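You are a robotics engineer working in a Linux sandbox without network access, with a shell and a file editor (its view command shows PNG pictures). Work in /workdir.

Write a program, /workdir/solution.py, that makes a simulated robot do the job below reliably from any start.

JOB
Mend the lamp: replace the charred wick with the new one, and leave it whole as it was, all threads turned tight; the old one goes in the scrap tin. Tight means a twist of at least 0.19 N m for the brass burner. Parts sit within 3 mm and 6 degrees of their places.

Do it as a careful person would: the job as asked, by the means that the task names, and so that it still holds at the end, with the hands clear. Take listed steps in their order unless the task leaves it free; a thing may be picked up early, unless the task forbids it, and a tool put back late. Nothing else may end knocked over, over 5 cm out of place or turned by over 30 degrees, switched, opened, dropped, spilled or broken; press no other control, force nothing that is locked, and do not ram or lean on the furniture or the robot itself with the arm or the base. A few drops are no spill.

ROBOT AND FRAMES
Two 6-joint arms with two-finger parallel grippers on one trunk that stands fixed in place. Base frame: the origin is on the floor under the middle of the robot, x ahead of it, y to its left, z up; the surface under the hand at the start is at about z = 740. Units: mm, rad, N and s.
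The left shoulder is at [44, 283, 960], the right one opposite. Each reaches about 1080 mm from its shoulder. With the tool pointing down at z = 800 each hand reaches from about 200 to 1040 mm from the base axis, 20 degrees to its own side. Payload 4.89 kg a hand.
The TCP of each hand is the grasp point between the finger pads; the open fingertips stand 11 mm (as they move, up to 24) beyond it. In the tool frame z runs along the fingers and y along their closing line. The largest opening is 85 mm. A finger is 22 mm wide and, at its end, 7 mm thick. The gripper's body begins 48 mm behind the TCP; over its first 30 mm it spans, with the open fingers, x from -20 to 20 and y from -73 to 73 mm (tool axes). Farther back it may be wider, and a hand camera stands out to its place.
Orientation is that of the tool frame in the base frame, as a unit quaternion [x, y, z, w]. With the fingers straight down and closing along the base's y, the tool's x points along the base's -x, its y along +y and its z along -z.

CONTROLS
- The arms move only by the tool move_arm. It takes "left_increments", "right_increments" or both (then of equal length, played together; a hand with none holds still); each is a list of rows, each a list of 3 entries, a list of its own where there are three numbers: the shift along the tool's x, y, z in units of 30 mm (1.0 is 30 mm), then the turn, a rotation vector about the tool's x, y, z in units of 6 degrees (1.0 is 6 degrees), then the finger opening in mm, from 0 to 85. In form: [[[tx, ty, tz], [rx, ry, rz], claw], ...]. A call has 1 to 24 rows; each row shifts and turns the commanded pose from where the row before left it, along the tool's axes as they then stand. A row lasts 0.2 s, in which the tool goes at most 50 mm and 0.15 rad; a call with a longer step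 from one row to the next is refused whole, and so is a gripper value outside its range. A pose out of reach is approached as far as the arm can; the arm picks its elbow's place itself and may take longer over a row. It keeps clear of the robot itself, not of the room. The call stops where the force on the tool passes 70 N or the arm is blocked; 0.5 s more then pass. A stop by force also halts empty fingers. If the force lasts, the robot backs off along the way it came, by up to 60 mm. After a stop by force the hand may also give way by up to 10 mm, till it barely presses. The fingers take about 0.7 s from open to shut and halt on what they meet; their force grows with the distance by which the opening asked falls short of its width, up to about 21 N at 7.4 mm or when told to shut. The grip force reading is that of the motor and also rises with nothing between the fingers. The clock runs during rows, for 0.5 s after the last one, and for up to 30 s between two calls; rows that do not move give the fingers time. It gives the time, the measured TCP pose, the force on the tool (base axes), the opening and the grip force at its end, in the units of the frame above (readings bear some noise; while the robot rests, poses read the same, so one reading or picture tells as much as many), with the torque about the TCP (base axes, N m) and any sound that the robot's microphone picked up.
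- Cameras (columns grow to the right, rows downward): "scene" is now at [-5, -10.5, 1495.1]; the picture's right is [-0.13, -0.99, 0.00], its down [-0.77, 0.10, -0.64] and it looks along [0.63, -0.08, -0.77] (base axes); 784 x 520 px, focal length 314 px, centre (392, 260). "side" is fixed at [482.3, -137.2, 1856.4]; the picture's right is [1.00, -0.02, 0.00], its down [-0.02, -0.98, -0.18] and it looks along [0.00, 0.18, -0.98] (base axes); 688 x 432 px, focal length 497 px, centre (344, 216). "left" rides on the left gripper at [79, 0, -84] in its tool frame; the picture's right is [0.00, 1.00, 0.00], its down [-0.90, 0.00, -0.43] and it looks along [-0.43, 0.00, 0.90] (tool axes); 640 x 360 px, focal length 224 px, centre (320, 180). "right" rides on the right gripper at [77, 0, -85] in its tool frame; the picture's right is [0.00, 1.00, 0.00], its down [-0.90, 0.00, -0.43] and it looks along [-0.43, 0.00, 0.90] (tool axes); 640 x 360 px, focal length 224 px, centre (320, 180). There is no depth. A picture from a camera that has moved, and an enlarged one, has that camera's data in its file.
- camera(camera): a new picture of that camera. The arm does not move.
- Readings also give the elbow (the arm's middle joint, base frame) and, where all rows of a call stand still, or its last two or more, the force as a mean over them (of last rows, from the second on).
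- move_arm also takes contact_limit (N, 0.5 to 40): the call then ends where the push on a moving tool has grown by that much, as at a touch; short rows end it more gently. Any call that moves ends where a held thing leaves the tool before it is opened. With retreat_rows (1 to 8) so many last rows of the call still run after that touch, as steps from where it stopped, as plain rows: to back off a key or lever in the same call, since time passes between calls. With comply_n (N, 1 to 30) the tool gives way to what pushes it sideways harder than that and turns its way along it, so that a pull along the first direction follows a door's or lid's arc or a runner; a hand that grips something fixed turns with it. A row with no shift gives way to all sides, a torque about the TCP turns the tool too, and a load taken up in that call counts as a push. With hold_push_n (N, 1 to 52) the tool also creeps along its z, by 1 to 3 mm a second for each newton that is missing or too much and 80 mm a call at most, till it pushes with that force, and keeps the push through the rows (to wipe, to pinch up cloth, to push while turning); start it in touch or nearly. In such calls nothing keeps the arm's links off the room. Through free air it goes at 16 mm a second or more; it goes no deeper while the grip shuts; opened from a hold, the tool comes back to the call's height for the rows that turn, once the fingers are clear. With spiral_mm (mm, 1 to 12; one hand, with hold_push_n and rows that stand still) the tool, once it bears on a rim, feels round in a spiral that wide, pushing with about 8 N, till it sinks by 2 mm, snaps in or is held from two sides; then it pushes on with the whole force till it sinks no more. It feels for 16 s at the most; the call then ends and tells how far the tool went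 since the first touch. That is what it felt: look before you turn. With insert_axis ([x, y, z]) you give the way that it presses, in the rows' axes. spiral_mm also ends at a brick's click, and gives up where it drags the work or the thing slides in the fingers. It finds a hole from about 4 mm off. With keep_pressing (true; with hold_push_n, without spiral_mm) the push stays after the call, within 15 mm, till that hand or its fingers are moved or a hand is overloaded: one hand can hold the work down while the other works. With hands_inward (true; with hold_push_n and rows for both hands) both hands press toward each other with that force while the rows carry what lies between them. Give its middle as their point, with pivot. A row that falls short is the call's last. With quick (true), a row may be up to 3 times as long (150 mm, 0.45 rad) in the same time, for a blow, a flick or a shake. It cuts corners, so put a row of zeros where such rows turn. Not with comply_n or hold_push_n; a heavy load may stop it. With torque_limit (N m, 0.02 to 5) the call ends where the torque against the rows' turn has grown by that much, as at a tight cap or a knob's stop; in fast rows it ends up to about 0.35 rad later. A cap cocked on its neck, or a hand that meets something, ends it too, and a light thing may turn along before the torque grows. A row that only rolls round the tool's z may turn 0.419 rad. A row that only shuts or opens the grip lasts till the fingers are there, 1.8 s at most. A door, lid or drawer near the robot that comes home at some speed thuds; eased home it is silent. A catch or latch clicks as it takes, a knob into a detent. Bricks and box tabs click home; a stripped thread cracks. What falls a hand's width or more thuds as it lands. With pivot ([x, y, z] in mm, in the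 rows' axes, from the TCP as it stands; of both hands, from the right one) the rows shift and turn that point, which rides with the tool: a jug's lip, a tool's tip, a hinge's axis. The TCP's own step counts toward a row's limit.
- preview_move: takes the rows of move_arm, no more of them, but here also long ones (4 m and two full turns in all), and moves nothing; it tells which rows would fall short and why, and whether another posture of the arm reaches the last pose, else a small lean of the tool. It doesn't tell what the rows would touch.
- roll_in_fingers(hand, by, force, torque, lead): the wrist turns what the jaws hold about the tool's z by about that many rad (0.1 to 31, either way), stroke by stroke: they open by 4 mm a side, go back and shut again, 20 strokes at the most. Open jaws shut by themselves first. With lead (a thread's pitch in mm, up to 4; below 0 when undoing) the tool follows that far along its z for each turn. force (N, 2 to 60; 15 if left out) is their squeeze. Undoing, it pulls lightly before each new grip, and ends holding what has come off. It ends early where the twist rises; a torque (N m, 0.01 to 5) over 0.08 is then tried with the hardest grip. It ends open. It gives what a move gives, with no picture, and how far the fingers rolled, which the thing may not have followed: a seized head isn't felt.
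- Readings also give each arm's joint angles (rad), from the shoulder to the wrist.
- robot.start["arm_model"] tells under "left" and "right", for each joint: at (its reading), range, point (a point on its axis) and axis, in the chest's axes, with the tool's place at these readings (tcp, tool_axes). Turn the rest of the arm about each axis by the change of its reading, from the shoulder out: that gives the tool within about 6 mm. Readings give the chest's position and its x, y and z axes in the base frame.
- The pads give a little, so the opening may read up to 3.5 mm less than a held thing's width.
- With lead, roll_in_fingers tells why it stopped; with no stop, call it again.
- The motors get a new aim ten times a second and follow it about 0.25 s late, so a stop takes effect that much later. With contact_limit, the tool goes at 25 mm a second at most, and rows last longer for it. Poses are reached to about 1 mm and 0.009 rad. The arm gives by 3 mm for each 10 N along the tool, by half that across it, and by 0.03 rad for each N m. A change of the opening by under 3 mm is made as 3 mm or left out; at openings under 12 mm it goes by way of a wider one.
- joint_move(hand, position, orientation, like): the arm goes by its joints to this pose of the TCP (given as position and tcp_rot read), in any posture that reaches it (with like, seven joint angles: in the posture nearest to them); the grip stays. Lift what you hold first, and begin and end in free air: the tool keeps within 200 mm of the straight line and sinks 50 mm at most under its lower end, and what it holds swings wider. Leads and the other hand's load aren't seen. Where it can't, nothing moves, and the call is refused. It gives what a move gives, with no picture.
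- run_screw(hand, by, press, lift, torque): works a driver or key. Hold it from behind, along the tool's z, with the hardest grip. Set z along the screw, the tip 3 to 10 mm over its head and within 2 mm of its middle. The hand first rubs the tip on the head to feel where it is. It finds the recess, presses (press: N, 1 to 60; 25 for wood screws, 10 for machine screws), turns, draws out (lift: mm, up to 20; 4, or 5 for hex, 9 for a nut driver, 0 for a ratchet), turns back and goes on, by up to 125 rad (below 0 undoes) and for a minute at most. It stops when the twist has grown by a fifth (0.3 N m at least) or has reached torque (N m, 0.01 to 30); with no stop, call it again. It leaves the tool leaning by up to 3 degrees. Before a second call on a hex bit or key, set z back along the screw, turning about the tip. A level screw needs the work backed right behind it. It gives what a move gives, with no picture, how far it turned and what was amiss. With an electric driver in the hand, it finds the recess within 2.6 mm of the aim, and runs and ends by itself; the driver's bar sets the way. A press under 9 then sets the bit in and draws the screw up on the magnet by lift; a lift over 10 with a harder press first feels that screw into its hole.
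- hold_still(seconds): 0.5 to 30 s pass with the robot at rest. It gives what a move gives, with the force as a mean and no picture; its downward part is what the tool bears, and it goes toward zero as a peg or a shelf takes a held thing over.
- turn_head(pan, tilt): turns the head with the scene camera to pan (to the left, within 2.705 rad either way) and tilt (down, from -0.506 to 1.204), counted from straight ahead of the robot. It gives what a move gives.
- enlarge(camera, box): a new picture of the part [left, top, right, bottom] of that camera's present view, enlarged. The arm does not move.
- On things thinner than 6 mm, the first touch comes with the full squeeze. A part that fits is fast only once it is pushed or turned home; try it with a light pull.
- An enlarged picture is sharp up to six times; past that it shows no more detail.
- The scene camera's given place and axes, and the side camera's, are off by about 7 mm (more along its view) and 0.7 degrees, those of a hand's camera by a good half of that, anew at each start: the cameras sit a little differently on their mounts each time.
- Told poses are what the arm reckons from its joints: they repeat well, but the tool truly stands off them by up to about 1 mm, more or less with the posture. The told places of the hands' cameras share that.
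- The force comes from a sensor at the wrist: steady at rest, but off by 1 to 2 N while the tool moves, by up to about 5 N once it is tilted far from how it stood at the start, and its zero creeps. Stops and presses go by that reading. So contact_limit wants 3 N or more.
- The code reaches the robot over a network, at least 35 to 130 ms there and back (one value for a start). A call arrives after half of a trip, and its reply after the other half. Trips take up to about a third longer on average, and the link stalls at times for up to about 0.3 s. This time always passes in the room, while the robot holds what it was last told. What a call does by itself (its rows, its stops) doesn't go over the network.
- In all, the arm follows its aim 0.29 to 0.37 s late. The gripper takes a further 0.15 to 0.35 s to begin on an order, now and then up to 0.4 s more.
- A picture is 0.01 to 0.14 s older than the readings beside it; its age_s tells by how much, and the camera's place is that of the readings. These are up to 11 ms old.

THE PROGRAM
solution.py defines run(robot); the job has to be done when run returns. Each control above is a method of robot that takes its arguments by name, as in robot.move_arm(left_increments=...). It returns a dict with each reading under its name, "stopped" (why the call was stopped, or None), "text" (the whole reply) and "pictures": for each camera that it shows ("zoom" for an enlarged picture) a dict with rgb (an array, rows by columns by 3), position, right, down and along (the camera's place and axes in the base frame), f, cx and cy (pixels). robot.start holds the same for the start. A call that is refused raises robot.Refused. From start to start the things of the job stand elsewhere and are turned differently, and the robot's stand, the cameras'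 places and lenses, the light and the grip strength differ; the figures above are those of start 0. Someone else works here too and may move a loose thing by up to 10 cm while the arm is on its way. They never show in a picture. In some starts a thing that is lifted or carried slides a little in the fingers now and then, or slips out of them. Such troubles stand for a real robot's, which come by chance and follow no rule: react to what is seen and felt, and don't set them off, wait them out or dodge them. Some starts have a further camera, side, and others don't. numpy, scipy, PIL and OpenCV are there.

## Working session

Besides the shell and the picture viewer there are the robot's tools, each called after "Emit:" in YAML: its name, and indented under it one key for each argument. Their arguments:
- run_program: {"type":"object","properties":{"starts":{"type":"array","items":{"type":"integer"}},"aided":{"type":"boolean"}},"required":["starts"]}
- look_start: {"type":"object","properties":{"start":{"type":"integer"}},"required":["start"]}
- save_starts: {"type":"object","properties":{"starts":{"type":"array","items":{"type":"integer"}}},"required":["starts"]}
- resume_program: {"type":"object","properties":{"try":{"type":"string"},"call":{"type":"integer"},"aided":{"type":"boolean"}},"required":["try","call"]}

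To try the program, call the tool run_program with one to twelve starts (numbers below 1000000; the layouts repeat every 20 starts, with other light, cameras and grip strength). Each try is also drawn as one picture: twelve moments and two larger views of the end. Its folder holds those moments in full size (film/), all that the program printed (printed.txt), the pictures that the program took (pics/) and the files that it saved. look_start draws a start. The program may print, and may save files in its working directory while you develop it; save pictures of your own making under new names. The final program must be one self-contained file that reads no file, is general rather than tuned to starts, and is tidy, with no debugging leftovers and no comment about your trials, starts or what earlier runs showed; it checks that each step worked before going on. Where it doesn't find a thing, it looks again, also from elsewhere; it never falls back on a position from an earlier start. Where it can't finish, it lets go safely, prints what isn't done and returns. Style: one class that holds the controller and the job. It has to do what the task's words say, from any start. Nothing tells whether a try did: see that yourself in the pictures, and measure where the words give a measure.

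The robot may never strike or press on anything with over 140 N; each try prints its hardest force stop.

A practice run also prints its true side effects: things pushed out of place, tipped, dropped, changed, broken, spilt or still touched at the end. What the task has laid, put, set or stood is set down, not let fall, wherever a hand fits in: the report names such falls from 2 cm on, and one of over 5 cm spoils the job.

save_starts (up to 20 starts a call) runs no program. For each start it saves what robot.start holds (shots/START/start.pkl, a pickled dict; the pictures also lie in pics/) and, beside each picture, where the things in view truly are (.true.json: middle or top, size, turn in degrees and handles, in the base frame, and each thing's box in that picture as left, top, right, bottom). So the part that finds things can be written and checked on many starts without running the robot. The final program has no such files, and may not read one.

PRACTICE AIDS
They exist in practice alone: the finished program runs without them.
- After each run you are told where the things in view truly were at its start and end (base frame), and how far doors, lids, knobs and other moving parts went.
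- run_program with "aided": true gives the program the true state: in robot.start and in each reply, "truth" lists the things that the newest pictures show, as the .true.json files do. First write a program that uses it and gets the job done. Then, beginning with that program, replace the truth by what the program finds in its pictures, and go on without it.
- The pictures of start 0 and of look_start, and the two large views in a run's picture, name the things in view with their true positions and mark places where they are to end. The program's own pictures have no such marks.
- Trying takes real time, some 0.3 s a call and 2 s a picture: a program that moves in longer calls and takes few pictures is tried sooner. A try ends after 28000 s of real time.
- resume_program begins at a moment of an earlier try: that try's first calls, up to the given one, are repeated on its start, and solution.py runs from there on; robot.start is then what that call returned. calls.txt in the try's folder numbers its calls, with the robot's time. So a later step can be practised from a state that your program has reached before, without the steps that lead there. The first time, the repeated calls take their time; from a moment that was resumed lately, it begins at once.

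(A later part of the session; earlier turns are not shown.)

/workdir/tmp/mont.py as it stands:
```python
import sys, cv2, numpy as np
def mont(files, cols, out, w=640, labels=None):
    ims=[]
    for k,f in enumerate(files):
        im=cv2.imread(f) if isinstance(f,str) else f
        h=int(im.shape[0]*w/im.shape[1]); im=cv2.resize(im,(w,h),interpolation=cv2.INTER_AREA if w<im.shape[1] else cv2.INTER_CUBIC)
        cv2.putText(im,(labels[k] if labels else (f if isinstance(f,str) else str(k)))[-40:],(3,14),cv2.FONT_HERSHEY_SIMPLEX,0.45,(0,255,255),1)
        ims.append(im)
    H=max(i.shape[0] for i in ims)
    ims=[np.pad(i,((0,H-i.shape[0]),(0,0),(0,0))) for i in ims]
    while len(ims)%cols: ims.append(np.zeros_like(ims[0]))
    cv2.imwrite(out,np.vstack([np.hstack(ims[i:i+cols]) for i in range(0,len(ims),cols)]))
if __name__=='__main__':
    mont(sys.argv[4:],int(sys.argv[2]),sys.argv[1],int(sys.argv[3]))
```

```bash
cd /workdir/tmp; sed -n 431,850p body.py
```

```text
            while snug and yaw_of(self.aim[self.hand][1]) > low + 0.04:
                turned -= self.roll(-0.04)
                if self.sensed("ft_torque")[2] - zero > TIGHT:
                    if turned < THREAD_TURN - np.pi:
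                        raise RuntimeError("the burner binds on its thread")
                    self.roll(-0.05)
                    self.burner.base, self.tight, self.load = self.seat(self.burner), True, load
                    return self.let_go()
            zero = self.regrip(high)
        raise RuntimeError("the burner does not get tight")

    # ------------------------------------------------------------ looking

    def picture(self):
        mount = self.mount.get(self.hand, np.zeros(6))
        return make_view(self.robot.camera(camera=self.hand)["pictures"][self.hand], mount)

    def close_up(self, form, base, axis, margin):
        """A view from the working hand, enlarged to show a shape at this pose with a margin round it."""
        hand, start = self.hand, self.robot.start
        mount = self.mount.get(hand, np.zeros(6))
        view = make_view(start["pictures"][hand], mount)
        (p0, r0), (p1, r1) = self.measured(hand, start), self.measured(hand)
        view.position, view.axes = p1 + r1 @ r0.T @ (view.position - p0), r1 @ r0.T @ view.axes
        points = outline(form, base[None], axis[None], view.position, 24)[0][0]
        pixels, size = project(view, points), np.array(view.image.shape[1::-1])
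        border = margin * view.f / length(points - view.position).mean()
        half = np.clip(np.ptp(pixels, axis=0) / 2 + border, 30, size / 2)
        centre = np.clip((pixels.min(0) + pixels.max(0)) / 2, half, size - half)
        box = np.r_[centre - half, centre + half].astype(int).tolist()
        return make_view(self.robot.enlarge(camera=hand, box=box)["pictures"]["zoom"], mount)

    def examine(self, thing, base, axis, aside, rise=0.0, tilt=0.0, unsure=False):
        """The best fit of a thing, within these bounds of a pose, to a new close-up."""
        view = self.close_up(thing.aside, base, axis, aside + 4)
        if thing is self.tin:
            places = grid(base, aside + 20, 2.5)
            values, yaws = tin_score(thing, view, places, 1.5)
            return Record(base=places[values.argmax()], axis=UP, yaw=yaws[values.argmax()], quality=values.max())
        found = fit(aspect(thing, view, base, axis), view, base, axis, aside, rise, tilt)
        if unsure and thing in self.wicks:
            judge_wick(thing, view, found)
        if unsure and thing is self.chimney and found.base[2] < TABLE + 50:
            judge_glass(thing, view, found)
        if unsure and lowest_point(thing, found.base, found.axis) < TABLE - 6:
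            found.quality -= 0.2
        return found

    def accept(self, thing, found):
        if found.quality > SEEN:
            self.note(thing, found.base, found.axis)
            if thing is self.tin:
                thing.yaw = found.yaw
        return found.quality > SEEN

    def sight(self, thing, aside=15):
        """Measure a thing's pose near where it was; tells whether it is there."""
        freedom = () if self.seated(thing) or self.standing(thing) else (6, 0.15)
        return self.accept(thing, self.examine(thing, thing.base, thing.axis, aside, *freedom))

    def find_lamp(self):
        """Find the lamp in the first pictures, or else in new ones, and measure it from close by."""
        lamp, places = whole_lamp(), grid(np.array([700.0, 0.0, TABLE]), 480, 8)
        views = [make_view(picture, np.zeros(6)) for camera, picture in self.robot.start["pictures"].items()
                 if camera != "side"]
        for attempt in range(3):
            values = sum(score(lamp, view, places, UP, 5, 16) for view in views)
            for place in places[list(peaks(places, values, 80, 2))]:
                for part in [self.font] + self.stack:
                    part.base = place + part.seat * UP
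                self.use(min(HANDS, key=lambda hand: length(place - self.shoulder(hand))))
                self.travel(self.within_reach(place + 320 * UP, tool_down(0.0)), tool_down(0.0))
                if self.sight(self.shade, 50) and self.calibrate():
                    return
            views = []
            for hand, side in HANDS.items():
                self.use(hand)
                self.travel(np.array([500.0 + 120 * attempt, side * 150, TABLE + 390]), tool_down(0.0))
                views.append(self.picture())
        raise RuntimeError("the lamp is not to be seen")

    def calibrate(self):
        """Measure how the working hand's camera sits, by looking at the lamp's top from five sides."""
        part = [thing for thing in [self.font] + self.stack if self.seated(thing)][-1]
        rim = shape(part.height, 30, part.above.rings[:2])
        top = part.base + part.height * UP
        level = max(self.travel_height(), top[2] + 75)
        views = []
        for yaw, offset in ((-1.4, (0, 0, 10)), (0, (0, 0, 10)), (1.4, (0, 0, 10)), (0, (0, 70, 0)), (0, (-60, 0, 70))):
            self.travel(self.within_reach(at_height(top, level) + offset, tool_down(yaw)), tool_down(yaw))
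            views.append(self.close_up(rim, part.base, UP, 16))
        result = fit_mount(rim, views, part.base)
        if result:
            self.mount[self.hand] = result[0]
            self.note(part, result[1])
        return bool(result)

    def look_at(self, centre, back, left, height):
        """Go to look down on a place from so far back, to its left and over the table."""
        position, facing = at_height(centre, TABLE) + [-back, left, height], tool_down(0.0)
        position[2] = max(position[2], self.travel_height(self.load.part if self.load else None))
        self.travel(self.within_reach(position, facing), facing)

    def views_round(self, centre, lookouts):
        """Pictures from places round centre, given as so far back, to the hand's own side and over the table."""
        for back, aside, height in lookouts:
            self.look_at(centre, back, HANDS[self.hand] * aside, height)
            yield self.picture()

    def survey(self):
        """Look over the table from several sides, to map its bare top and find the new wick and the tin."""
        missing = [self.new_wick, self.tin]
        lookouts = [(60, 170, 390), (70, -130, 390), (200, 40, 390), (0, 290, 390), (0, -280, 390)]
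        for count, view in enumerate(self.views_round(self.font.base, lookouts), 1):
            self.map_table(bare_table(view, self.font.base))
            searches = [(thing, self.search(thing, view, self.top, [0.0])) for thing in missing]
            missing = [thing for thing, finds in searches if not self.confirm(thing, finds)]
            if count > 2 and not missing:
                return self.map_clutter()
        raise RuntimeError("cannot find the " + " or the ".join(thing.name for thing in missing))

    def locate(self, thing):
        """Look for a thing from several sides, round where it was last, in whatever pose it may be."""
        lookouts = [(0, 0, 290), (50, 140, 320), (50, -140, 320), (130, 0, 390), (60, 300, 390), (60, -300, 390)]
        centre = at_height(middle(thing), TABLE)
        for count, view in enumerate(self.views_round(centre, lookouts)):
            region = self.top & (length(CELLS - centre) < 280 + 100 * count)
            if count < 3:
                region &= ~self.littered
            ignored = [self.tin] * (count < 3 and thing not in [self.tin, *self.wicks])
            finds = self.search(thing, view, region, [0.0, *thing.tilts], ignored)
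            if self.confirm(thing, finds):
                return
        raise RuntimeError(f"cannot find the {thing.name}")

    def search(self, thing, view, region, tilts, ignored=()):
        """The best two fits among the things in a wide view that look most like this one."""
        carried = self.load.part if self.load else None
        lamp = [self.font] + self.stack if self.seated(thing) else []
        others = [other for other in self.things
                  if other.base is not None and other not in [thing, carried, self.tin] + lamp]
        hide(view, [*others, *ignored], CELLS[self.wall_gap(CELLS) > (-400 if lamp else -15)])
        finds = []
        for pose_and_bounds in self.candidates(thing, view, region, tilts):
            finds.append(self.examine(thing, *pose_and_bounds, unsure=True))
            if finds[-1].quality > PLAIN:
                break
        return best_first(finds)[:2]

    def candidates(self, thing, view, region, tilts):
        """Poses of a thing that are worth a close look, each with how far off it may be."""
        places = CELLS[region]
        if thing is self.tin:
            places = CELLS[::2, ::2][region[::2, ::2]]
            yield from ((places[k], UP, 10) for k in peaks(places, tin_score(thing, view, places, 4)[0], 30, 3))
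            return
        near_lamp = len(tilts) > 1 and length((thing.base - self.font.base)[:2]) < 130
        if near_lamp:
            yield self.seat(thing) + 12 * UP, UP, 18, 14, 0.3
        if len(tilts) > 1 and thing in self.wicks:
            # A fallen wick is too small for its outline to tell in a wide view, but its brass band shows.
            values = brass_specks(view, places, thing.radius)
            for k in peaks(places, np.where(values > 0.1, values, -np.inf), 30, 3):
                near, spots = self.close_up(thing.aside, places[k], UP, 25), grid(places[k], 20, CELL)
                for pose in likeliest(thing, near, [(spots, tilt) for tilt in tilts])[:2]:
                    yield pose.base, pose.axis, 4, 4, 0.15
            tilts = [0.0]
        on_lamp = [(places + thing.seat * UP, 0.0)] * (thing in self.stack)
        poses = likeliest(thing, view, [(places, tilt) for tilt in tilts] + on_lamp)
        upright = next((k for k, pose in enumerate(poses) if pose.axis[2] == 1), 0)
        for pose in poses[:4] + poses[max(upright, 4):upright + 1]:
            yield (pose.base, pose.axis, 10) + (10, 0.25) * int(pose.axis[2] < 1)
        if near_lamp:
            # It may hang on the lamp askew.
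            yield self.seat(thing) + 12 * UP, UP, 15 + 0.45 * thing.height, 12 + 0.25 * thing.height, 1.1

    def confirm(self, thing, finds):
        """Look at each find once more from its other side, if the hand is free; tells whether one is the thing."""
        for found in finds:
            if found.quality > SEEN and not self.load:
                centre = found.base + thing.height / 2 * found.axis
                self.look_at(centre, 20, np.copysign(100, centre[1] - self.aim[self.hand][0][1]), 290)
                freedom = (6, 0.15) if found.axis[2] < 1 else ()
                found = self.examine(thing, found.base, found.axis, 8, *freedom, unsure=True)
            if found.quality > SURE:
                return self.accept(thing, found)
        return False

    def map_table(self, bare):
        """Take the table's outline from its bare cells; the leaflets stand along its far side."""
        self.bare = self.bare | bare
        corners = np.argwhere(self.bare)[:, ::-1].astype(np.int32)
        if len(corners) < 100:
            raise RuntimeError("cannot make out the table top")
        hull = cv2.convexHull(corners)
        self.top = cv2.fillConvexPoly(np.zeros(bare.shape, np.uint8), hull, 1) > 0
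        yaws = np.radians(np.arange(-70, 70, 0.5))
        normals = np.c_[np.cos(yaws), np.sin(yaws), 0 * yaws]
        depths = CELLS[hull[:, 0, 1], hull[:, 0, 0]] @ normals.T
        best = np.ptp(depths, axis=0).argmin()
        self.wall = Record(yaw=yaws[best], normal=normals[best], depth=depths[:, best].max())

    def map_clutter(self):
        """Whatever is on the table away from the things of the job counts as columns of a fixed height."""
        covered = cv2.erode(np.uint8(self.top & ~self.bare), disc(8)) > 0
        for thing in (self.font, self.tin, self.new_wick):
            covered &= length(CELLS - thing.base) > thing.radius + 75
        cells = CELLS[::4, ::4][covered[::4, ::4]]
        self.clutter = np.c_[cells[:, :2], np.tile([12, TABLE + CLUTTER], (len(cells), 1))]
        self.littered = cv2.dilate(np.uint8(covered), disc(20)) > 0

    def rule_out(self, place):
        """Set nothing down at this place any more."""
        self.bare = self.bare & (length(CELLS - at_height(place, TABLE)) > 15)

    # ------------------------------------------------------------ planning

    def shoulder(self, hand):
        return np.add(self.robot.start["chest position"], self.robot.start["arm_model"][hand]["point"][0])

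    def wrist(self, hand, position, rotation):
        """At this pose of the tool: the two ends of the wrist's offset, and how far the hand is rolled."""
        shoulder, centre = self.shoulder(hand), position - TOOL_LENGTH * rotation[:, 2]
        x, y, _ = centre - shoulder
        heading = np.arctan2(y, x) + HANDS[hand] * np.arcsin(min(WRIST_OFFSET / np.hypot(x, y), 1))
        across = np.array([-np.sin(heading), np.cos(heading), 0.0])
        link = np.cross(rotation[:, 2], across)
        roll = np.arctan2(link @ rotation[:, 1], -link @ rotation[:, 0]) if length(link) > 0.3 else np.pi
        joint = centre - WRIST_LINK * unit(link)
        return joint, joint + HANDS[hand] * WRIST_OFFSET * across, roll

    def idle_place(self, hand):
        return at_height(self.shoulder(hand) + [330, 30 * HANDS[hand], 0], TABLE + 400)

    def spare_reach(self, hand, position, rotation):
        """How much further the arm could stretch, fold or near the idle hand; below 0 if it can't take the pose."""
        _, forearm_end, roll = self.wrist(hand, position, rotation)
        span = length(forearm_end - self.shoulder(hand))
        apart = length((position - self.idle_place(other_hand(hand)))[:2])
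        return min(ARM_SPAN - span, span - ARM_FOLD, apart - HANDS_APART) if abs(roll) < 2.8 else -1.0

    def within_reach(self, position, rotation):
        """The position, drawn toward the middle of the working arm's reach as far as is needed."""
        easy = at_height(self.shoulder(self.hand) + [520, -120 * HANDS[self.hand], 0], position[2])
        for _ in range(120):
            if self.spare_reach(self.hand, position, rotation) > 8:
                break
            position = position + 10 * unit(easy - position)
        return position

    def wall_gap(self, points):
        return self.wall.depth - points @ self.wall.normal

    def obstacles(self, part, place):
        """What stands on the table, but for the part and what is under it at place, as columns."""
        known = [thing for thing in self.things if thing.base is not None and thing is not part]
        return np.vstack([self.clutter[length(self.clutter[:, :2] - place[:2]) > 60]] + [
            columns(thing) for thing in known if thing is self.tin or length((thing.base - place)[:2]) > 30])

    def clearance(self, hand, position, rotation, body, obstacles):
        """The least gap between the hand and wrist at this pose and the obstacles or the leaflets."""
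        centres = np.vstack([position + body[:, :3] @ rotation.T, *self.wrist(hand, position, rotation)[:2]])
        radii = np.r_[body[:, 3], 60, 60][:, None]
        if (centres[:, 2:] - radii).min() < TABLE + 1:
            return -np.inf
        aside = np.c_[length(centres[:, None, :2] - obstacles[:, :2]) - obstacles[:, 2], self.wall_gap(centres)]
        above = centres[:, 2:] - np.r_[obstacles[:, 3], TABLE + BACKDROP]
        return (np.hypot(np.maximum(aside, 0), np.maximum(above, 0)) - radii).min()

    def grip_costs(self, hand, part, base, axis, lean):
        """The yaws at which a part at this pose might be held, and how awkward each is; infinite if impossible."""
        heading = np.arctan2(axis[1], axis[0])
        along = (np.r_[SPINS + np.pi, SPINS] + heading) % (2 * np.pi) - np.pi
        yaws = self.wall.yaw + YAWS if abs(axis[2]) > 0.95 else along
        body, obstacles = hand_body(part.opening), self.obstacles(part, base + part.height / 2 * axis)
        costs = np.full(len(yaws), np.inf)
        for k, yaw in enumerate(yaws):
            position, rotation = grip_pose(part, base, axis, yaw, lean)
            slant = np.arccos(np.clip(-rotation[2, 2], -1, 1))
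            blocked = any(length(position - p) < 12 and np.trace(r.T @ rotation) > 2.8 for p, r in self.blocked)
            if slant > 1.42 or blocked:
                continue
            level = max(position[2] + HOVER, self.travel_height(part, rotation))
            spare = min(self.spare_reach(hand, p, rotation) for p in (position, at_height(position, level)))
            if spare > 5 and (gap := self.clearance(hand, position, rotation, body, obstacles)) > 1:
                costs[k] = max(0, 20 - gap) / 3 + max(0, 20 - spare) / 5 + abs(yaw - self.wall.yaw) + 12 * slant ** 1.5
        return yaws, costs

    def plan(self, part, goal, leans):
        """The hand, yaw and lean of the best grip for taking the part to goal, if there is any."""
        best, least = None, np.inf
        for hand in HANDS:
            for lean in leans:
                yaws, here = self.grip_costs(hand, part, part.base, part.axis, lean)
                if here.min() < least:
                    later, there = self.grip_costs(hand, part, *goal, lean)
                    costs = here[:, None] + there + np.abs(yaws[:, None] - later) \
                        + (hand != self.hand) + 4 * (hand not in self.mount)
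                    if costs.min() < least:
                        best, least = (hand, yaws[costs.min(1).argmin()], lean), costs.min()
        return best

    def parking_spots(self, part, hands):
        """Bare places for the part, best first, that leave room for the parts still to come off the lamp."""
        edge = cv2.distanceTransform(np.uint8(self.bare), cv2.DIST_L2, 5)[::2, ::2] * CELL
        reach = np.max([length((CELLS[::2, ::2] - self.shoulder(hand))[..., :2]) for hand in hands], 0)
        usable = (edge > 20) & (reach < 880)
        places, edge, reach = CELLS[::2, ::2][usable], edge[usable], reach[usable]
        way = (places - self.font.base)[:, :2]

        def options(parts, taken):
            size = parts[0].radius
            cost = 0.15 * length(way) + 2 * np.maximum(0, 35 + size - edge) + np.maximum(0, reach - 790) \
                + np.maximum(0, 70 + size - self.wall_gap(places)) + np.where(edge > size + 8, 0, np.inf)
            for centre, radius in taken:
                offset = (centre - self.font.base)[:2]
                gap = length(way - offset) - radius - size
                cost += np.where(gap > 12, np.maximum(0, 125 - min(radius, size) - gap) ** 2 / 50, np.inf)
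                if length(offset) > 1:
                    # It is better not to carry the part over other things.
                    share = np.clip(way @ offset / np.maximum(length(way) ** 2, 1), 0, 1)
                    cost += 0.5 * np.maximum(0, radius + size - length(share[:, None] * way - offset))
            for k in peaks(places, -cost, 50, 12 if len(parts) > 1 else 4):
                later = options(parts[1:], taken + [(places[k], size)]) if len(parts) > 1 else [(0, None)]
                yield cost[k] + min((total for total, _ in later), default=1e4), places[k]

        taken = [(middle(thing), thing.radius + thing.height / 2 * length(thing.axis[:2]))
                 for thing in self.things if thing is not part and thing not in self.stack]
        coming = [other for other in self.stack[:0:-1] if other is not part and self.old_wick in self.stack]
        return [place for _, place in sorted(options([part] + coming, taken), key=lambda option: option[0])[:4]]

    # ------------------------------------------------------------ moving

    def measured(self, hand, reading=None):
        reading = reading or self.reading
        return np.array(reading[hand + "_position"], float), Rotation.from_quat(reading[hand + "_tcp_rot"]).as_matrix()

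    def sensed(self, name):
        return np.array(self.reading[f"{self.hand}_{name}"], float)

    def move(self, position=None, rotation=None, claw=None, step=45.0, turn=0.14, rest=1, **limits):
        """Move the working hand in a straight line; tells whether it got there unstopped."""
        hand = self.hand
        start = self.aim[hand]
        goal = (start[0] if position is None else position, start[1] if rotation is None else rotation)
        if claw is not None:
            self.claw[hand] = float(claw)
        path = waypoints(start, goal, min(step, 28.0) if self.load else step, turn) + [goal] * rest
        rows = [[(r0.T @ (p1 - p0) / 30).tolist(), (np.degrees(turn_of(r0.T @ r1)) / 6).tolist(), self.claw[hand]]
                for (p0, r0), (p1, r1) in zip(path, path[1:])]
        for k in range(0, len(rows), 24):
            self.reading = self.robot.move_arm(**{hand + "_increments": rows[k:k + 24]}, **limits)
            if self.reading["stopped"]:
                break
        position, rotation = self.measured(hand)
        off, twist = position - goal[0], turn_of(goal[1].T @ rotation)
        arrived = not self.reading["stopped"] and length(off) < 4 and length(twist) < 0.04
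        trim = 0.3 if rest else 0.0
        if arrived:
            self.aim[hand] = goal[0] + trim * off, goal[1] @ turn_by(trim * twist)
        else:
            pressing = not self.reading["stopped"] and length(self.sensed("ft_force")) > 10
            self.aim[hand] = goal if pressing else (position, rotation)
        if self.load:
            self.check_grip()
        return arrived

    def check_grip(self):
        """Raise if the part has left the fingers, and remember where that was."""
        part = self.load.part
        if "left the tool" in (self.reading["stopped"] or "") or abs(self.sensed("gripper_width") - part.width) > 4:
            base, part.axis = self.load_pose()
            part.base = at_height(base, min(base[2], TABLE + part.seat + 30))
            part.dropped, self.load = True, None
            raise RuntimeError(f"the {part.name} slipped out of the fingers")

    def grip(self, claw):
        self.move(claw=claw, rest=0)
        return float(self.sensed("gripper_width"))

    def travel_height(self, part=None, *rotations):
        """The TCP's height at which the hand, turned so, and the part that it holds pass over everything."""
        tops = [columns(thing)[:, 3].max() for thing in self.things if thing is not part and thing.base is not None]
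        depths = [(OPEN_HAND[:, 3] - OPEN_HAND[:, :3] @ rotation[2]).max() + 18 for rotation in rotations]
        # The part may slide till its top is at the fingertips.
        return max(tops) + max([FINGERTIP + (part.height if part else 18)] + depths)

    def glide(self, position, rotation=None, claw=None, **manner):
        """Move through what should be free air; tells whether the hand got there."""
        arrived = self.move(position, rotation, claw, **manner)
        if self.reading["stopped"]:
            raise RuntimeError("the hand met something on its way")
        return arrived

    def travel(self, position, rotation, claw=None):
        """Go over the top of everything on the table and down to a pose by feel; tells whether the hand got there."""
        here, facing = self.aim[self.hand]
        level = self.travel_height(self.load.part if self.load else None, facing, rotation)
        caution = {}
        if here[2] < level - 2:
            self.glide(at_height(here, level), rest=0)
        if position[2] < level - 2:
            self.glide(at_height(position, level), rotation, claw, rest=0)
            caution = {"step": 12, "contact_limit": 8}
        return any(self.glide(position, rotation, claw, **caution) for _ in range(2))

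    def use(self, hand):
        """Make this the working hand, with the other one drawn back out of its way."""
        if hand != self.hand:
            self.hand = other_hand(hand)
            self.travel(self.idle_place(self.hand), tool_down(0.0))
            self.hand = hand
        if self.mount and hand not in self.mount and not self.calibrate():
            raise RuntimeError(f"the {hand} hand's camera does not see the lamp")


def run(robot):
    LampMender(robot).mend()
```

```bash
cd /workdir/tmp; cat debug.py; cat lg.sh; cat show.py; cat brief.py; ls /workdir; ls /workdir/tries 2>/dev/null | tail -15
```

```text
# ======================= development logging (not part of the final program)
import time as _time, traceback as _tb, sys as _sys
_INJECT = 0.0
_ON, _LO, _HI, _EACH, _TIP = "", 20, 420, 2, 0
_NEAR = 0
_LOG = open('log.txt', 'w')
_T = {}
_FITS = []
_NAMES = {'font': 'oil lamp font', 'new wick': 'wick', 'charred wick': 'charred wick', 'burner': 'brass burner',
          'chimney': 'glass chimney', 'shade': 'milk glass shade', 'tin': 'scrap tin'}
_ST = Record(t=0.0, pics=0, calls=0, me=None, drop=None, load=None, drops={}, view=None)
def _fmt(x):
    if isinstance(x, np.ndarray): return np.round(x, 1 if np.abs(x).max() > 1.001 else 2).tolist()
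    if isinstance(x, (float, np.floating)): return round(float(x), 2)
    if isinstance(x, (tuple, list)): return [_fmt(y) for y in x]
    return getattr(x, 'name', getattr(x, '__name__', x))
def _log(*a):
    print('%6.1f c%d' % (_ST.t, _ST.calls), *[_fmt(x) for x in a], file=_LOG, flush=True)
class _Spy:
    def __init__(s, r):
        s.r = r; s.start = r.start; s.Refused = r.Refused; s.seen(r.start)
        s.rng = np.random.default_rng(int(np.abs(r.start['pictures']['left']['rgb']).sum()))
    def seen(s, res):
        if 'time' in res: _ST.t = res['time']
        for t in res.get('truth', []) or []:
            if 'centre' in t and t['name'] in _NAMES.values():
                o = _T.get(t['name']); me = _ST.me
                held = me and me.load and _NAMES[me.load.part.name] == t['name']
                if o and not held and not o['held'] and (length(np.subtract(o['centre'], t['centre'])) > 5 or abs(o['tilt'] - t['tilt']) > 3):
                    _log('   MOVED', t['name'], o['centre'], '->', t['centre'], 'tilt', t['tilt'], 'since c%d' % o['at'])
                _T[t['name']] = dict(t, at=_ST.calls, held=held)
        if _ST.me and _ST.me.load and _NAMES[_ST.me.load.part.name] in _T: _T[_NAMES[_ST.me.load.part.name]]['held'] = True
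    def inject(s, kw):
        me = _ST.me
        if not (_INJECT and me and me.load): return
        if me.load is not _ST.load:
            _ST.load = me.load; n = me.load.part.name
            _ST.drop = s.rng.uniform(_LO, _HI) if not (_NEAR and me.load.part.dropped) and s.rng.random() < _INJECT and (not _ON or any(w in n for w in _ON.split(','))) and _ST.drops.get(n, 0) < _EACH and sum(_ST.drops.values()) < 7 else None
        if _ST.drop is None: return
        rows = kw[me.hand + '_increments']
        p, R = me.measured(me.hand)
        for k, r in enumerate(rows):
            p = p + 30 * R @ np.array(r[0]); R = R @ turn_by(np.radians(6) * np.array(r[1]))
            if _NEAR and length((p - me.font.base)[:2]) > _NEAR: continue
            _ST.drop -= 30 * length(np.array(r[0]))
            if _ST.drop < 0:
                if _TIP and k < 14 and me.measured(me.hand)[0][2] > 940:
                    a = s.rng.uniform(-np.pi, np.pi); n = int(s.rng.integers(_TIP - 1, _TIP + 2))
                    rows = rows[:k] + [[[0, 0, 0], [1.3 * np.cos(a), 1.3 * np.sin(a), 0], 0.0]] * n + [[[0, 0, 0], [0, 0, 0], 0.0]]; k += n
                kw[me.hand + '_increments'] = (rows[:k] + [[a, b, 85.0] for a, b, _ in rows[k:k + 3]] + [[[0, 0, 0], [0, 0, 0], 85.0]] * 2)[-24:] if k < 20 else rows
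                if k < 20:
                    _ST.drop = None; n = me.load.part.name; _ST.drops[n] = _ST.drops.get(n, 0) + 1; _log('   INJECT', n)
                return
    def __getattr__(s, name):
        def call(**kw):
            _ST.calls += 1
            if name == 'move_arm': s.inject(kw)
            res = getattr(s.r, name)(**kw); s.seen(res)
            if res.get('pictures'): _ST.pics += 1
            if res.get('stopped'):
                h = _ST.me.hand
                _log('   STOP', res['stopped'].replace('the force on the tool changed by as much as was asked', 'touch').replace('stopped in ', '')[:110], np.array(res[h + '_position']), 'F', np.array(res[h + '_ft_force']), 'Tz', res[h + '_ft_torque'][2], 'w', res[h + '_gripper_width'])
            if 'thud' in res.get('text', '') or 'crack' in res.get('text', ''): _log('   SOUND', [l for l in res['text'].split('\n') if 'thud' in l or 'crack' in l][0][:80])
            return res
        return call
def _truth(name):
    t = _T.get(_NAMES.get(name))
    return t if t and t['at'] == _ST.calls else None
_close_up, _examine = LampMender.close_up, LampMender.examine
def _cu(self, *a):
    _ST.view = _close_up(self, *a); return _ST.view
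def _ex(self, thing, base, axis, *spread, **kw):
    f = _examine(self, thing, base, axis, *spread, **kw); view = _ST.view
    t = _truth(thing.name); c = f.base + f.axis * thing.height / 2
    _log('   fit', thing.name, _sys._getframe(1).f_code.co_name, 'p%d' % _ST.pics, spread, 'q', f.quality, 'c', c, 'd', f.base - base, 'tilt', np.degrees(np.arccos(np.clip(f.axis[2], -1, 1))),
         *(('ERR', c - t['centre'], 'ttilt', t['tilt']) if t else ()))
    _FITS.append(dict(name=thing.name, pic=_ST.pics, call=_ST.calls, base=base, axis=axis, spread=spread, found=vars(f), truth=t,
                      position=view.position, axes=view.axes, held=bool(self.load), by=_sys._getframe(1).f_code.co_name))
    if thing is not self.tin:
        im = (view.image[:, :, ::-1] ** 1.5 * 255).astype(np.uint8).copy()
        p, _, s = outline(aspect(thing, view, f.base, f.axis), f.base[None], f.axis[None], view.position, 36)
        for u in project(view, p[0][s[0]]): cv2.circle(im, tuple(int(x) for x in np.round(np.clip(u, -1e4, 1e4) * 16)), 20, (0, 0, 255), -1, cv2.LINE_AA, 4)
        cv2.putText(im, '%s %.2f' % (thing.name, f.quality), (4, im.shape[0] - 8), 0, 0.9, (0, 255, 0), 2)
        cv2.imwrite('fit_%03d.jpg' % _ST.pics, im)
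    return f
LampMender.close_up, LampMender.examine = _cu, _ex
def _wrap(name):
    inner = getattr(LampMender, name)
    def outer(self, *a, **k):
        _ST.me = self
        args = [x for x in a if not hasattr(x, 'image') and not (isinstance(x, np.ndarray) and x.size > 3)]
        if name == 'withdraw' and self.hand: self.picture(); self.robot.camera(camera='scene'); _log('     T', {k: (v['centre'], v['tilt']) for k, v in _T.items() if k in _NAMES.values()})
        if name not in _QUIET: _log('>', name, *args)
        if name == 'search' and len(a[3]) > 1: cv2.imwrite('wide_%03d.jpg' % _ST.pics, (a[1].image[:, :, ::-1] ** 2 * 255).astype(np.uint8))
        if name == 'bring':
            import pickle; pickle.dump({k: v for k, v in vars(self).items() if k not in ('robot', 'reading')}, open('state_%03d.pkl' % _ST.calls, 'wb'))
        try: r = inner(self, *a, **k)
        except RuntimeError as e:
            if name in ('bring', 'recover'): _log('  RAISE', str(e))
            raise
        except Exception:
            if name in ('bring', 'recover', 'survey'): _tb.print_exc(file=_LOG)
            raise
        if name in _SHOW: _log('  <', name, *(args if name in _QUIET else ()), '=', r)
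        if name == 'roll': _log('     Tz', self.sensed('ft_torque')[2], 'F', self.sensed('ft_force'), 'w', float(self.sensed('gripper_width')), 'z', self.measured(self.hand)[0][2])
        if name == 'locate': _log('  FOUND', a[0].name, middle(a[0]), 'axis', a[0].axis, 'truth', *[_T.get(_NAMES[a[0].name], {}).get(k) for k in ('centre', 'tilt')], 'stack', len(self.stack))
        if name == 'map_table': _log('     wall', np.degrees(self.wall.yaw), self.wall.depth)
        if name == 'calibrate': _log('     mount', self.mount.get(self.hand, np.zeros(6))[:3], np.degrees(self.mount.get(self.hand, np.zeros(6))[3:]))
        if name == 'lower': _log('     at', self.measured(self.hand)[0], 'F', self.sensed('ft_force'))
        if name == 'move' and not r and not self.reading['stopped']: _log('   SHORT', self.measured(self.hand)[0], 'for', a[0] if a else None, self.reading[self.hand + '_joint angles'])
        return r
    setattr(LampMender, name, outer)
_QUIET = {'roll', 'grip', 'sight', 'plan', 'map_table', 'move', 'use', 'stroke', 'search'}
_SHOW = {'roll', 'grip', 'plan', 'calibrate', 'stroke'}
for _n in _QUIET | _SHOW | {'bring', 'pick', 'lower', 'locate', 'survey', 'find_lamp', 'check_load', 'let_go', 'unscrew', 'screw_in', 'withdraw', 'recover'}:
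    if hasattr(LampMender, _n): _wrap(_n)
def run(robot):
    t0 = _time.time()
    try:
        LampMender(_Spy(robot)).mend()
    except Exception:
        _tb.print_exc(file=_LOG); print(_tb.format_exc()[-600:])
    _LOG.flush()
    import pickle; pickle.dump(_FITS, open('fits.pkl', 'wb'))
    print('real %.0f s, cpu %.0f s, robot %.0f s, pics %d, calls %d' % (_time.time() - t0, _time.process_time(), _ST.t, _ST.pics, _ST.calls))
#!/bin/bash
# lg.sh 020_34 from to [regex to drop]
d=/workdir/runs/${1/_/_start}
awk -v a=$2 -v b=$3 '{c=substr($2,2)+0; if(c>=a&&c<=b)print}' $d/log.txt | grep -Ev "${4:-XXXX}" | sed -E 's/^ *[0-9.]+ //; s/([0-9]{2})\.[0-9]+([], ])/\1\2/g; s/\.0([], ])/\1/g; s/, /,/g; s/ +/ /g; s/; the commanded.*tool got//' | cut -c1-175
import sys,cv2
from mont import mont
ims=[]
for a in sys.argv[3:]:
    d,ps=a.split(':')
    for p in ps.split(','):
        f='/workdir/runs/%s/%s_%03d.jpg'%(d.replace('_','_start'),'wide' if p[0]=='w' else 'fit',int(p.lstrip('w'))); im=cv2.imread(f)
        if im is None: print('no',f)
        else: ims.append(im)
mont(ims,int(sys.argv[1]),'m.png',int(sys.argv[2]))
import sys,glob,re,pickle,numpy as np
for d in sorted(glob.glob('/workdir/runs/%s_*'%sys.argv[1]),key=lambda s:int(s.split('start')[1])):
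    out=[]; last=''
    for l in open(d+'/log.txt'):
        l=l.strip(); m=re.search(r'fit (.*?) p(\d+) \[10, 1., 0.2\] q ([-\d.]+) c \[.*?\] d (\[.*?\]) tilt ([\d.]+)',l)
        if m:
            if np.linalg.norm(eval(m[4]))>3 and float(m[3])>0.42: out.append('%s slide %s p%s q%s %s %s'%(l.split()[1],m[1],m[2],m[3],m[4],m[5]))
        elif 'INJECT' in l: last='inj'
        elif 'RAISE' in l and 'slipped' in l:
            if last!='inj': out.append(l.split()[1]+' REAL SLIP')
            last=''
        elif any(k in l for k in('MOVED','RAISE','FOUND','SHORT','Error')) or ('STOP' in l and 'touch' not in l and 'torque grew' not in l and 'left the tool' not in l):
            out.append(re.sub(r'\.\d(?=[,\]])','',re.sub(r'\s+',' ',l)).split(' ',1)[1][:140])
    print('==',d.split('/')[-1],[x for x in open(d+'/printed.txt').read().strip().split('\n') if not x.startswith('Setback')][0][:110])
    for o in out[:int(sys.argv[2]) if len(sys.argv)>2 else 8]: print('   ',o)
pics
runs
shots
solution.py
start0
tmp
```

```bash
cd /workdir/tmp; python brief.py 034 14 | cut -c1-170 | awk '/^== .*start(58|61|65|60)/{p=1} /^== /{if($0!~/start(58|61|65|60)/)p=0} p'
```

```text
== 034_start58 Stopped: cannot find the shade. Not done: the new wick is not fitted; the burner is not fitted; the chimney is
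    c116 FOUND charred wick [637, 54, 751] axis [-0.31, -0.95, -0.01] truth [637, 54, 752] 90 stack 0
    c207 RAISE cannot find the shade
    c278 RAISE cannot find the shade
    c349 RAISE cannot find the shade
== 034_start60 The lamp is mended.
    c109 slide charred wick check_load p35 q0.46 [-0.0, 0.2, 14.5] 0.72
    c135 FOUND new wick [483, 59, 752] axis [0.18, -0.98, -0.01] truth [483, 57, 752] 90 stack 0
    c157 slide new wick check_load p55 q0.49 [1.4, 7.1, 8.6] 85.41
    c173 SHORT [488, 198, 925] for [479, 188, 925] [0.78, 0.56, 0, 1.54, 2.43, 1.54, 3.06]
    c174 SHORT [488, 197, 922] for [479, 188, 795] [0.77, 0.56, 0, 1.55, 2.46, 1.54, 3.06]
    c175 SHORT [490, 195, 919] for [479, 188, 795] [0.77, 0.56, 0, 1.57, 2, 1.53, 3.06]
    c175 RAISE the new wick does not get over its place
    c210 slide new wick check_load p73 q0.47 [0.5, -0.2, 14.3] 0.71
    c217 MOVED brass burner [648, 87, 764] -> [700, 91, 764] tilt 0 since c216
    c218 RAISE the burner is not where it was
    c225 FOUND burner [700, 92, 764] axis [0, 0, 1] truth [700, 91, 764] 0 stack 1
== 034_start61 Stopped: cannot find the chimney. Not done: the new wick is not fitted; the burner is not fitted; the chimney 
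    c38 FOUND shade [753, 272, 890] axis [0, 0, 1] truth [754, 271, 890] 0 stack 4
    c126 RAISE cannot find the chimney
    c187 RAISE cannot find the chimney
    c244 RAISE cannot find the chimney
== 034_start65 The lamp is mended.
    c56 FOUND chimney [655, 242, 896] axis [0, 0, 1] truth [654, 243, 896] 0 stack 3
    c139 FOUND charred wick [707, 111, 752] axis [0, 0.43, -0.01] truth [708, 112, 752] 90 stack 0
    c155 RAISE the hand met something on its way
    c167 FOUND charred wick [708, 112, 749] axis [0, 0.44, 0.01] truth [708, 112, 752] 90 stack 0
    c196 slide charred wick check_load p80 q0.47 [-1.6, -1.3, 9.2] 93.92
    c198 SHORT [690, -93, 803] for [692, -95, 794] [0.62, 1.45, 0, 0.02, 1.05, 1.92, -0.65]
    c201 SHORT [690, -92, 828] for [691, -93, 839] [0.62, 1.42, 0, 0.02, 1.03, 1.92, -0.66]
    c202 RAISE the charred wick is not where it was put
    c204 SHORT [688, -91, 849] for [690, -92, 913] [0.62, 1.39, 0, 0.02, 1.01, 1.92, -0.66]
    c210 FOUND charred wick [691, -88, 754] axis [-0.21, 0.98, -0.01] truth [691, -87, 756] 90 stack 0
    c226 RAISE the hand met something on its way
    c234 FOUND charred wick [691, -87, 753] axis [-0.22, 0.98, -0.01] truth [690, -87, 756] 90 stack 0
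    c251 RAISE the hand met something on its way
    c259 FOUND charred wick [689, -87, 754] axis [-0.21, 0.98, -0.01] truth [689, -87, 756] 90 stack 0
```

```bash
cd /workdir/tmp; ./lg.sh 034_61 55 130 "grip|plan|STOP touch" | head -60; ls /workdir/runs/034_start61 | grep -v fit_ | head -30
```

```text
c55 STOP row 6 (left hand): touch [624,200,842] F [0.2,-0.5,-0.1] Tz -0.03 w 52.5
c55 at [624,200,842] F [0.2,-0.5,-0.1]
c55 > let_go
c58 fit shade let_go p27 [6,6,0.12] q 0.78 c [623,201,792] d [-0.2,1.1,0.2] tilt 0.19 ERR [-0.18,-0.05,0.68] ttilt 0
c61 fit chimney sight p28 [15] q 0.77 c [753,268,896] d [-0.34,0.73,0] tilt 0 ERR [-0.33,-0.41,0] ttilt 0
c61 > bring chimney set_aside
c61 > pick chimney left 0 0.0
c63 fit chimney sight p29 [15] q 0.78 c [753,268,896] d [0.01,0.04,0] tilt 0 ERR [-0.32,-0.37,0] ttilt 0
c65 fit chimney sight p30 [8] q 0.68 c [753,268,896] d [-0.3,-0.34,0] tilt 0 ERR [-0.62,-0.71,0] ttilt 0
c67 fit chimney sight p31 [8] q 0.72 c [753,267,896] d [0.01,-0.35,0] tilt 0 ERR [-0.61,-0.06,0] ttilt 0
c68 > lower [776,504,740] [0,0,1]
c69 INJECT chimney
c69 SOUND heard: thud
c69 RAISE the chimney slipped out of the fingers
c69 > recover chimney
c70 > locate chimney
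c74 fit chimney search p33 [10,10,0.25] q 0.23 c [788,507,761] d [10,3.9,-24] tilt 68 ERR [-0.7,0.6,-4.5] ttilt 98
c75 fit chimney search p34 [10,10,0.25] q 0.26 c [784,500,778] d [9.8,6.6,-25] tilt 46 ERR [-4.5,-7,12] ttilt 98
c76 fit chimney search p35 [10,10,0.25] q -0.11 c [842,416,796] d [-2.2,16,-12] tilt 25 ERR [53,-90,30] ttilt 98
c77 fit chimney search p36 [10,10,0.25] q 0.3 c [795,504,763] d [-6.5,2.6,-9.7] tilt 94 ERR [6,-3,-3] ttilt 98
c78 fit chimney search p37 [10] q 0.02 c [809,421,805] d [0.9,7,0] tilt 0 ERR [20,-85,39] ttilt 98
c81 fit chimney search p39 [10,10,0.25] q -0.03 c [837,435,800] d [11,-6,-6] tilt 31 ERR [48,-71,34] ttilt 98
c82 fit chimney search p40 [10,10,0.25] q 0.64 c [787,508,769] d [3.6,-2.2,6.6] tilt 89 ERR [-1.4,1.7,3.5] ttilt 98
c84 fit chimney confirm p41 [8,6,0.15] q 0.21 c [788,504,761] d [4.6,-4,-11] tilt 86 ERR [-0.9,-2.7,-4.5] ttilt 98
c87 fit chimney search p43 [10,10,0.25] q 0.55 c [790,511,759] d [3.2,4.7,-11] tilt 96 ERR [1.8,4.4,-6.7] ttilt 98
c88 fit chimney search p44 [10,10,0.25] q -0 c [836,398,798] d [11,6.2,-8] tilt 31 ERR [47,-108,32] ttilt 98
c89 fit chimney search p45 [10,10,0.25] q 0.21 c [778,457,797] d [-2.6,3,-12] tilt 24 ERR [-11,-50,31] ttilt 98
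c90 fit chimney search p46 [10,10,0.25] q 0.44 c [782,497,778] d [4,-4,1.5] tilt 76 ERR [-6.6,-9.9,12] ttilt 98
c91 fit chimney search p47 [10] q 0.08 c [800,366,805] d [7.5,-3.8,0] tilt 0 ERR [11,-140,39] ttilt 98
c93 fit chimney confirm p48 [8,6,0.15] q 0.35 c [791,510,754] d [0.3,-0.7,-6.6] tilt 94 ERR [2.2,3.8,-11] ttilt 98
c95 fit chimney confirm p49 [8,6,0.15] q 0.14 c [785,488,772] d [-0.9,-10,-12] tilt 70 ERR [-3.5,-18,6.7] ttilt 98
c98 fit chimney search p51 [10,10,0.25] q 0.28 c [788,508,763] d [7.7,3.4,-10] tilt 79 ERR [-0.8,1.2,-2.9] ttilt 98
c99 fit chimney search p52 [10,10,0.25] q 0.39 c [672,98,805] d [6.5,-16,0.5] tilt 34 ERR [-116,-408,39] ttilt 98
c100 fit chimney search p53 [10,10,0.25] q 0.06 c [869,495,773] d [7.9,1.2,-7.7] tilt 72 ERR [80,-11,7.2] ttilt 98
c101 fit chimney search p54 [10,10,0.25] q -0.01 c [714,62,762] d [7.4,-10,-12] tilt 78 ERR [-74,-444,-3.5] ttilt 98
c102 fit chimney search p55 [10] q 0.08 c [653,130,805] d [-0.9,-5.4,0] tilt 0 ERR [-135,-376,39] ttilt 98
c104 fit chimney confirm p56 [8,6,0.15] q -0.02 c [688,107,808] d [23,17,1.2] tilt 30 ERR [-100,-399,42] ttilt 98
c107 fit chimney search p58 [10,10,0.25] q 0.43 c [779,520,782] d [-8.3,13,23] tilt 106 ERR [-9.8,13,16] ttilt 98
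c108 fit chimney search p59 [10,10,0.25] q 0.11 c [837,453,808] d [20,-21,6.8] tilt 38 ERR [48,-53,42] ttilt 98
c109 fit chimney search p60 [10,10,0.25] q 0.34 c [879,524,778] d [9.6,2.5,12] tilt 100 ERR [90,17,12] ttilt 98
c110 fit chimney search p61 [10,10,0.25] q 0.2 c [872,519,777] d [-8.5,-3.6,-1.1] tilt 74 ERR [83,12,11] ttilt 98
c111 fit chimney search p62 [10] q 0.02 c [807,499,805] d [7.4,-1.5,0] tilt 0 ERR [18,-7.9,39] ttilt 98
c113 fit chimney confirm p63 [8,6,0.15] q 0.32 c [782,515,768] d [-1.3,-6.9,-23] tilt 97 ERR [-6.4,8.7,2.7] ttilt 98
c115 fit chimney confirm p64 [8,6,0.15] q 0.2 c [890,515,777] d [17,-10,-8.4] tilt 94 ERR [101,8.8,11] ttilt 98
c118 fit chimney search p66 [10,10,0.25] q 0.51 c [774,441,809] d [0.6,-0.6,1.8] tilt 29 ERR [-14,-65,43] ttilt 98
c119 fit chimney search p67 [10,10,0.25] q 0.44 c [779,453,794] d [-3.6,-2.4,0.2] tilt 56 ERR [-9.8,-53,28] ttilt 98
c120 fit chimney search p68 [10,10,0.25] q 0.13 c [694,-351,794] d [17,2.8,-5.9] tilt 49 ERR [-94,-858,28] ttilt 98
c121 fit chimney search p69 [10,10,0.25] q 0.17 c [646,-350,803] d [6,-28,2.8] tilt 40 ERR [-142,-857,37] ttilt 98
c122 fit chimney search p70 [10] q 0.12 c [698,84,805] d [6.2,-7.6,0] tilt 0 ERR [-90,-422,39] ttilt 98
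c124 fit chimney confirm p71 [8,6,0.15] q -0.11 c [779,444,821] d [8.2,10,16] tilt 37 ERR [-9.5,-62,55] ttilt 98
c126 fit chimney confirm p72 [8,6,0.15] q 0.21 c [780,460,797] d [-3.9,6,0.8] tilt 53 ERR [-9,-46,31] ttilt 98
c126 RAISE cannot find the chimney
c126 > recover chimney
c127 > locate chimney
c130 fit chimney search p74 [10,10,0.25] q 0.22 c [788,507,759] d [10,4.7,-24] tilt 69 ERR [-0.5,0.8,-6.2] ttilt 98
calls.txt
film
film.png
fits.pkl
log.txt
pics
printed.txt
solution.py
state_025.pkl
state_042.pkl
state_061.pkl
wide_017.jpg
wide_032.jpg
wide_038.jpg
wide_042.jpg
wide_050.jpg
wide_057.jpg
wide_065.jpg
wide_073.jpg
wide_079.jpg
wide_087.jpg
wide_095.jpg
wide_103.jpg
wide_110.jpg
wide_118.jpg
wide_124.jpg
wide_131.jpg
wide_139.jpg
wide_146.jpg
wide_153.jpg
```

```bash
cd /workdir/tmp; ./lg.sh 034_58 95 160 "grip|STOP touch" | head -50
```

```text
c96 fit charred wick sight p30 [15] q 0.74 c [575,106,842] d [0.38,-0.27,0] tilt 0 ERR [0.74,-0.05,0] ttilt 0
c98 fit charred wick sight p31 [8] q 0.7 c [575,105,842] d [-0.3,-0.24,0] tilt 0 ERR [0.44,-0.29,0] ttilt 0
c100 fit charred wick sight p32 [8] q 0.58 c [575,105,842] d [-0.01,0.17,0] tilt 0 ERR [0.43,-0.12,0] ttilt 0
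c102 INJECT charred wick
c102 RAISE the charred wick slipped out of the fingers
c102 > recover charred wick
c103 > locate charred wick
c107 fit charred wick search p34 [18,14,0.3] q 0.19 c [571,103,850] d [-2.9,1.7,-3] tilt 17 ERR [-65,49,98] ttilt 90
c109 fit charred wick search p36 [4,4,0.15] q 0.49 c [636,53,754] d [9.5,28,2.3] tilt 90 ERR [-0.1,-0.1,2.7] ttilt 90
c110 fit charred wick search p37 [4,4,0.15] q 0.53 c [637,54,751] d [0.4,0,-1.3] tilt 89 ERR [0.58,0.04,-0.55] ttilt 90
c111 fit charred wick search p38 [10] q -0.06 c [873,-134,755] d [6.1,-4.9,0] tilt 0 ERR [236,-188,3] ttilt 90
c112 fit charred wick search p39 [10] q -0.09 c [845,-115,755] d [-9.6,8.5,30] tilt 180 ERR [208,-169,3] ttilt 90
c113 fit charred wick search p40 [10] q 0.01 c [836,-110,755] d [-4.8,6.1,0] tilt 0 ERR [199,-164,3] ttilt 90
c114 fit charred wick search p41 [28,19,1.1] q 0.44 c [577,102,848] d [1.7,-7.8,23] tilt 162 ERR [-59,48,96] ttilt 90
c116 fit charred wick confirm p42 [8,6,0.15] q 0.55 c [637,54,751] d [-0.28,0.62,0.62] tilt 90 ERR [0.56,0.58,-0.29] ttilt 90
c116 FOUND charred wick [637,54,751] axis [-0.31,-0.95,-0.01] truth [637,54,752] 90 stack 0
c118 fit tin sight p43 [15] q 0.84 c [758,-153,751] d [0,0,0] tilt 0 ERR [-0.5,1,0] ttilt 0
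c120 fit new wick sight p44 [15] q 0.72 c [390,113,755] d [0.21,-0.23,0] tilt 0 ERR [0.08,-0.03,0] ttilt 0
c122 fit burner sight p45 [15] q 0.89 c [495,271,764] d [-0.17,0.06,0] tilt 0 ERR [-0.24,-0.25,0.5] ttilt 0
c124 fit chimney sight p46 [15] q 0.78 c [751,64,805] d [-0.23,0.1,0] tilt 0 ERR [-0.18,0.72,0] ttilt 0
c126 fit shade sight p47 [15] q 0.91 c [608,-47,792] d [0.41,0.2,0] tilt 0 ERR [0.75,-0.03,0.5] ttilt 0
c128 fit font sight p48 [15] q 0.76 c [575,106,797] d [-0.24,0.21,0] tilt 0 ERR [0.19,0.09,0.5] ttilt 0
c128 > bring charred wick put_in_tin
c128 < plan charred wick [[747,-163,756],[0.71,0.71,0]] = None
c128 < plan charred wick [[320,208,740],[0,0,1]] = None
c128 < plan charred wick [[688,200,740],[0,0,1]] = None
c128 < plan charred wick [[656,240,740],[0,0,1]] = None
c128 < plan charred wick [[352,248,740],[0,0,1]] = None
c128 < plan charred wick [[320,208,740],[0,0,1]] = None
c128 < plan charred wick [[352,248,740],[0,0,1]] = None
c128 < plan charred wick [[464,32,740],[0,0,1]] = None
c128 < plan charred wick [[272,192,740],[0,0,1]] = None
c128 < plan charred wick [[320,208,740],[0,0,1]] = None
c128 < plan charred wick [[352,248,740],[0,0,1]] = None
c128 < plan charred wick [[464,32,740],[0,0,1]] = None
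c128 < plan charred wick [[272,192,740],[0,0,1]] = None
c128 < plan charred wick [[330,197,752],[-0.71,0.71,0]] = None
c128 < plan charred wick [[309,218,752],[0.71,-0.71,0]] = None
c128 < plan charred wick [[698,189,752],[-0.71,0.71,0]] = None
c128 < plan charred wick [[677,210,752],[0.71,-0.71,0]] = None
c128 < plan charred wick [[666,229,752],[-0.71,0.71,0]] = None
c128 < plan charred wick [[645,250,752],[0.71,-0.71,0]] = None
c128 < plan charred wick [[362,237,752],[-0.71,0.71,0]] = None
c128 < plan charred wick [[341,258,752],[0.71,-0.71,0]] = None
c128 < plan charred wick [[330,197,752],[-0.71,0.71,0]] = None
c128 < plan charred wick [[309,218,752],[0.71,-0.71,0]] = None
c128 < plan charred wick [[362,237,752],[-0.71,0.71,0]] = None
c128 < plan charred wick [[341,258,752],[0.71,-0.71,0]] = None
c128 < plan charred wick [[474,21,752],[-0.71,0.71,0]] = None
c128 < plan charred wick [[453,42,752],[0.71,-0.71,0]] = None
```

```bash
cd /workdir/tmp; python show.py 3 500 034_61:w32,33,36,40,41,43; ./lg.sh 034_58 128 150 "grip|STOP touch|= None" | head -30
```

```text
c128 fit font sight p48 [15] q 0.76 c [575,106,797] d [-0.24,0.21,0] tilt 0 ERR [0.19,0.09,0.5] ttilt 0
c128 > bring charred wick put_in_tin
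c128 < plan shade [[352,208,740],[0,0,1]] = ['left',0.79,0]
c128 > pick shade left 0.79 0.0
c131 fit shade sight p49 [15] q 0.83 c [608,-47,792] d [-0.08,0.05,0] tilt 0 ERR [0.67,0.02,0.5] ttilt 0
c133 fit shade sight p50 [8] q 0.46 c [609,-47,792] d [0.3,-0.06,0] tilt 0 ERR [0.98,-0.03,0.5] ttilt 0
c135 fit shade sight p51 [8] q 0.45 c [609,-47,792] d [0.19,-0.22,0] tilt 0 ERR [1.2,-0.3,-0.5] ttilt 0
c136 > lower [352,208,740] [0,0,1]
c137 INJECT shade
c137 SOUND heard: crash,thud
c137 RAISE the shade slipped out of the fingers
c137 > recover shade
c138 > locate shade
c142 fit shade search p53 [18,14,0.3] q 0.19 c [544,114,890] d [-46,1.4,-9.5] tilt 19 ERR [3674,-6555,60882] ttilt 81
c143 fit shade search p54 [10,10,0.25] q 0.27 c [482,250,825] d [0.2,-10,8.4] tilt 56 ERR [3612,-6419,60817] ttilt 81
c144 fit shade search p55 [10,10,0.25] q 0.26 c [505,310,795] d [-1.8,-6.2,7.5] tilt 118 ERR [3635,-6359,60787] ttilt 81
c145 fit shade search p56 [10,10,0.25] q 0.29 c [498,274,800] d [35,-12,-15] tilt 13 ERR [3628,-6395,60792] ttilt 81
c146 fit shade search p57 [10,10,0.25] q 0.19 c [538,279,787] d [-13,11,-3.1] tilt 114 ERR [3668,-6390,60779] ttilt 81
c147 fit shade search p58 [10] q 0.14 c [484,306,792] d [-3.3,-1,0] tilt 0 ERR [3614,-6363,60784] ttilt 81
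c148 fit shade search p59 [62,38,1.1] q 0.65 c [486,97,957] d [-116,-35,71] tilt 47 ERR [3616,-6572,60949] ttilt 81
c150 fit shade confirm p60 [8,6,0.15] q 0.07 c [485,108,947] d [6.6,13,-16] tilt 37 ERR [3615,-6561,60939] ttilt 81
```

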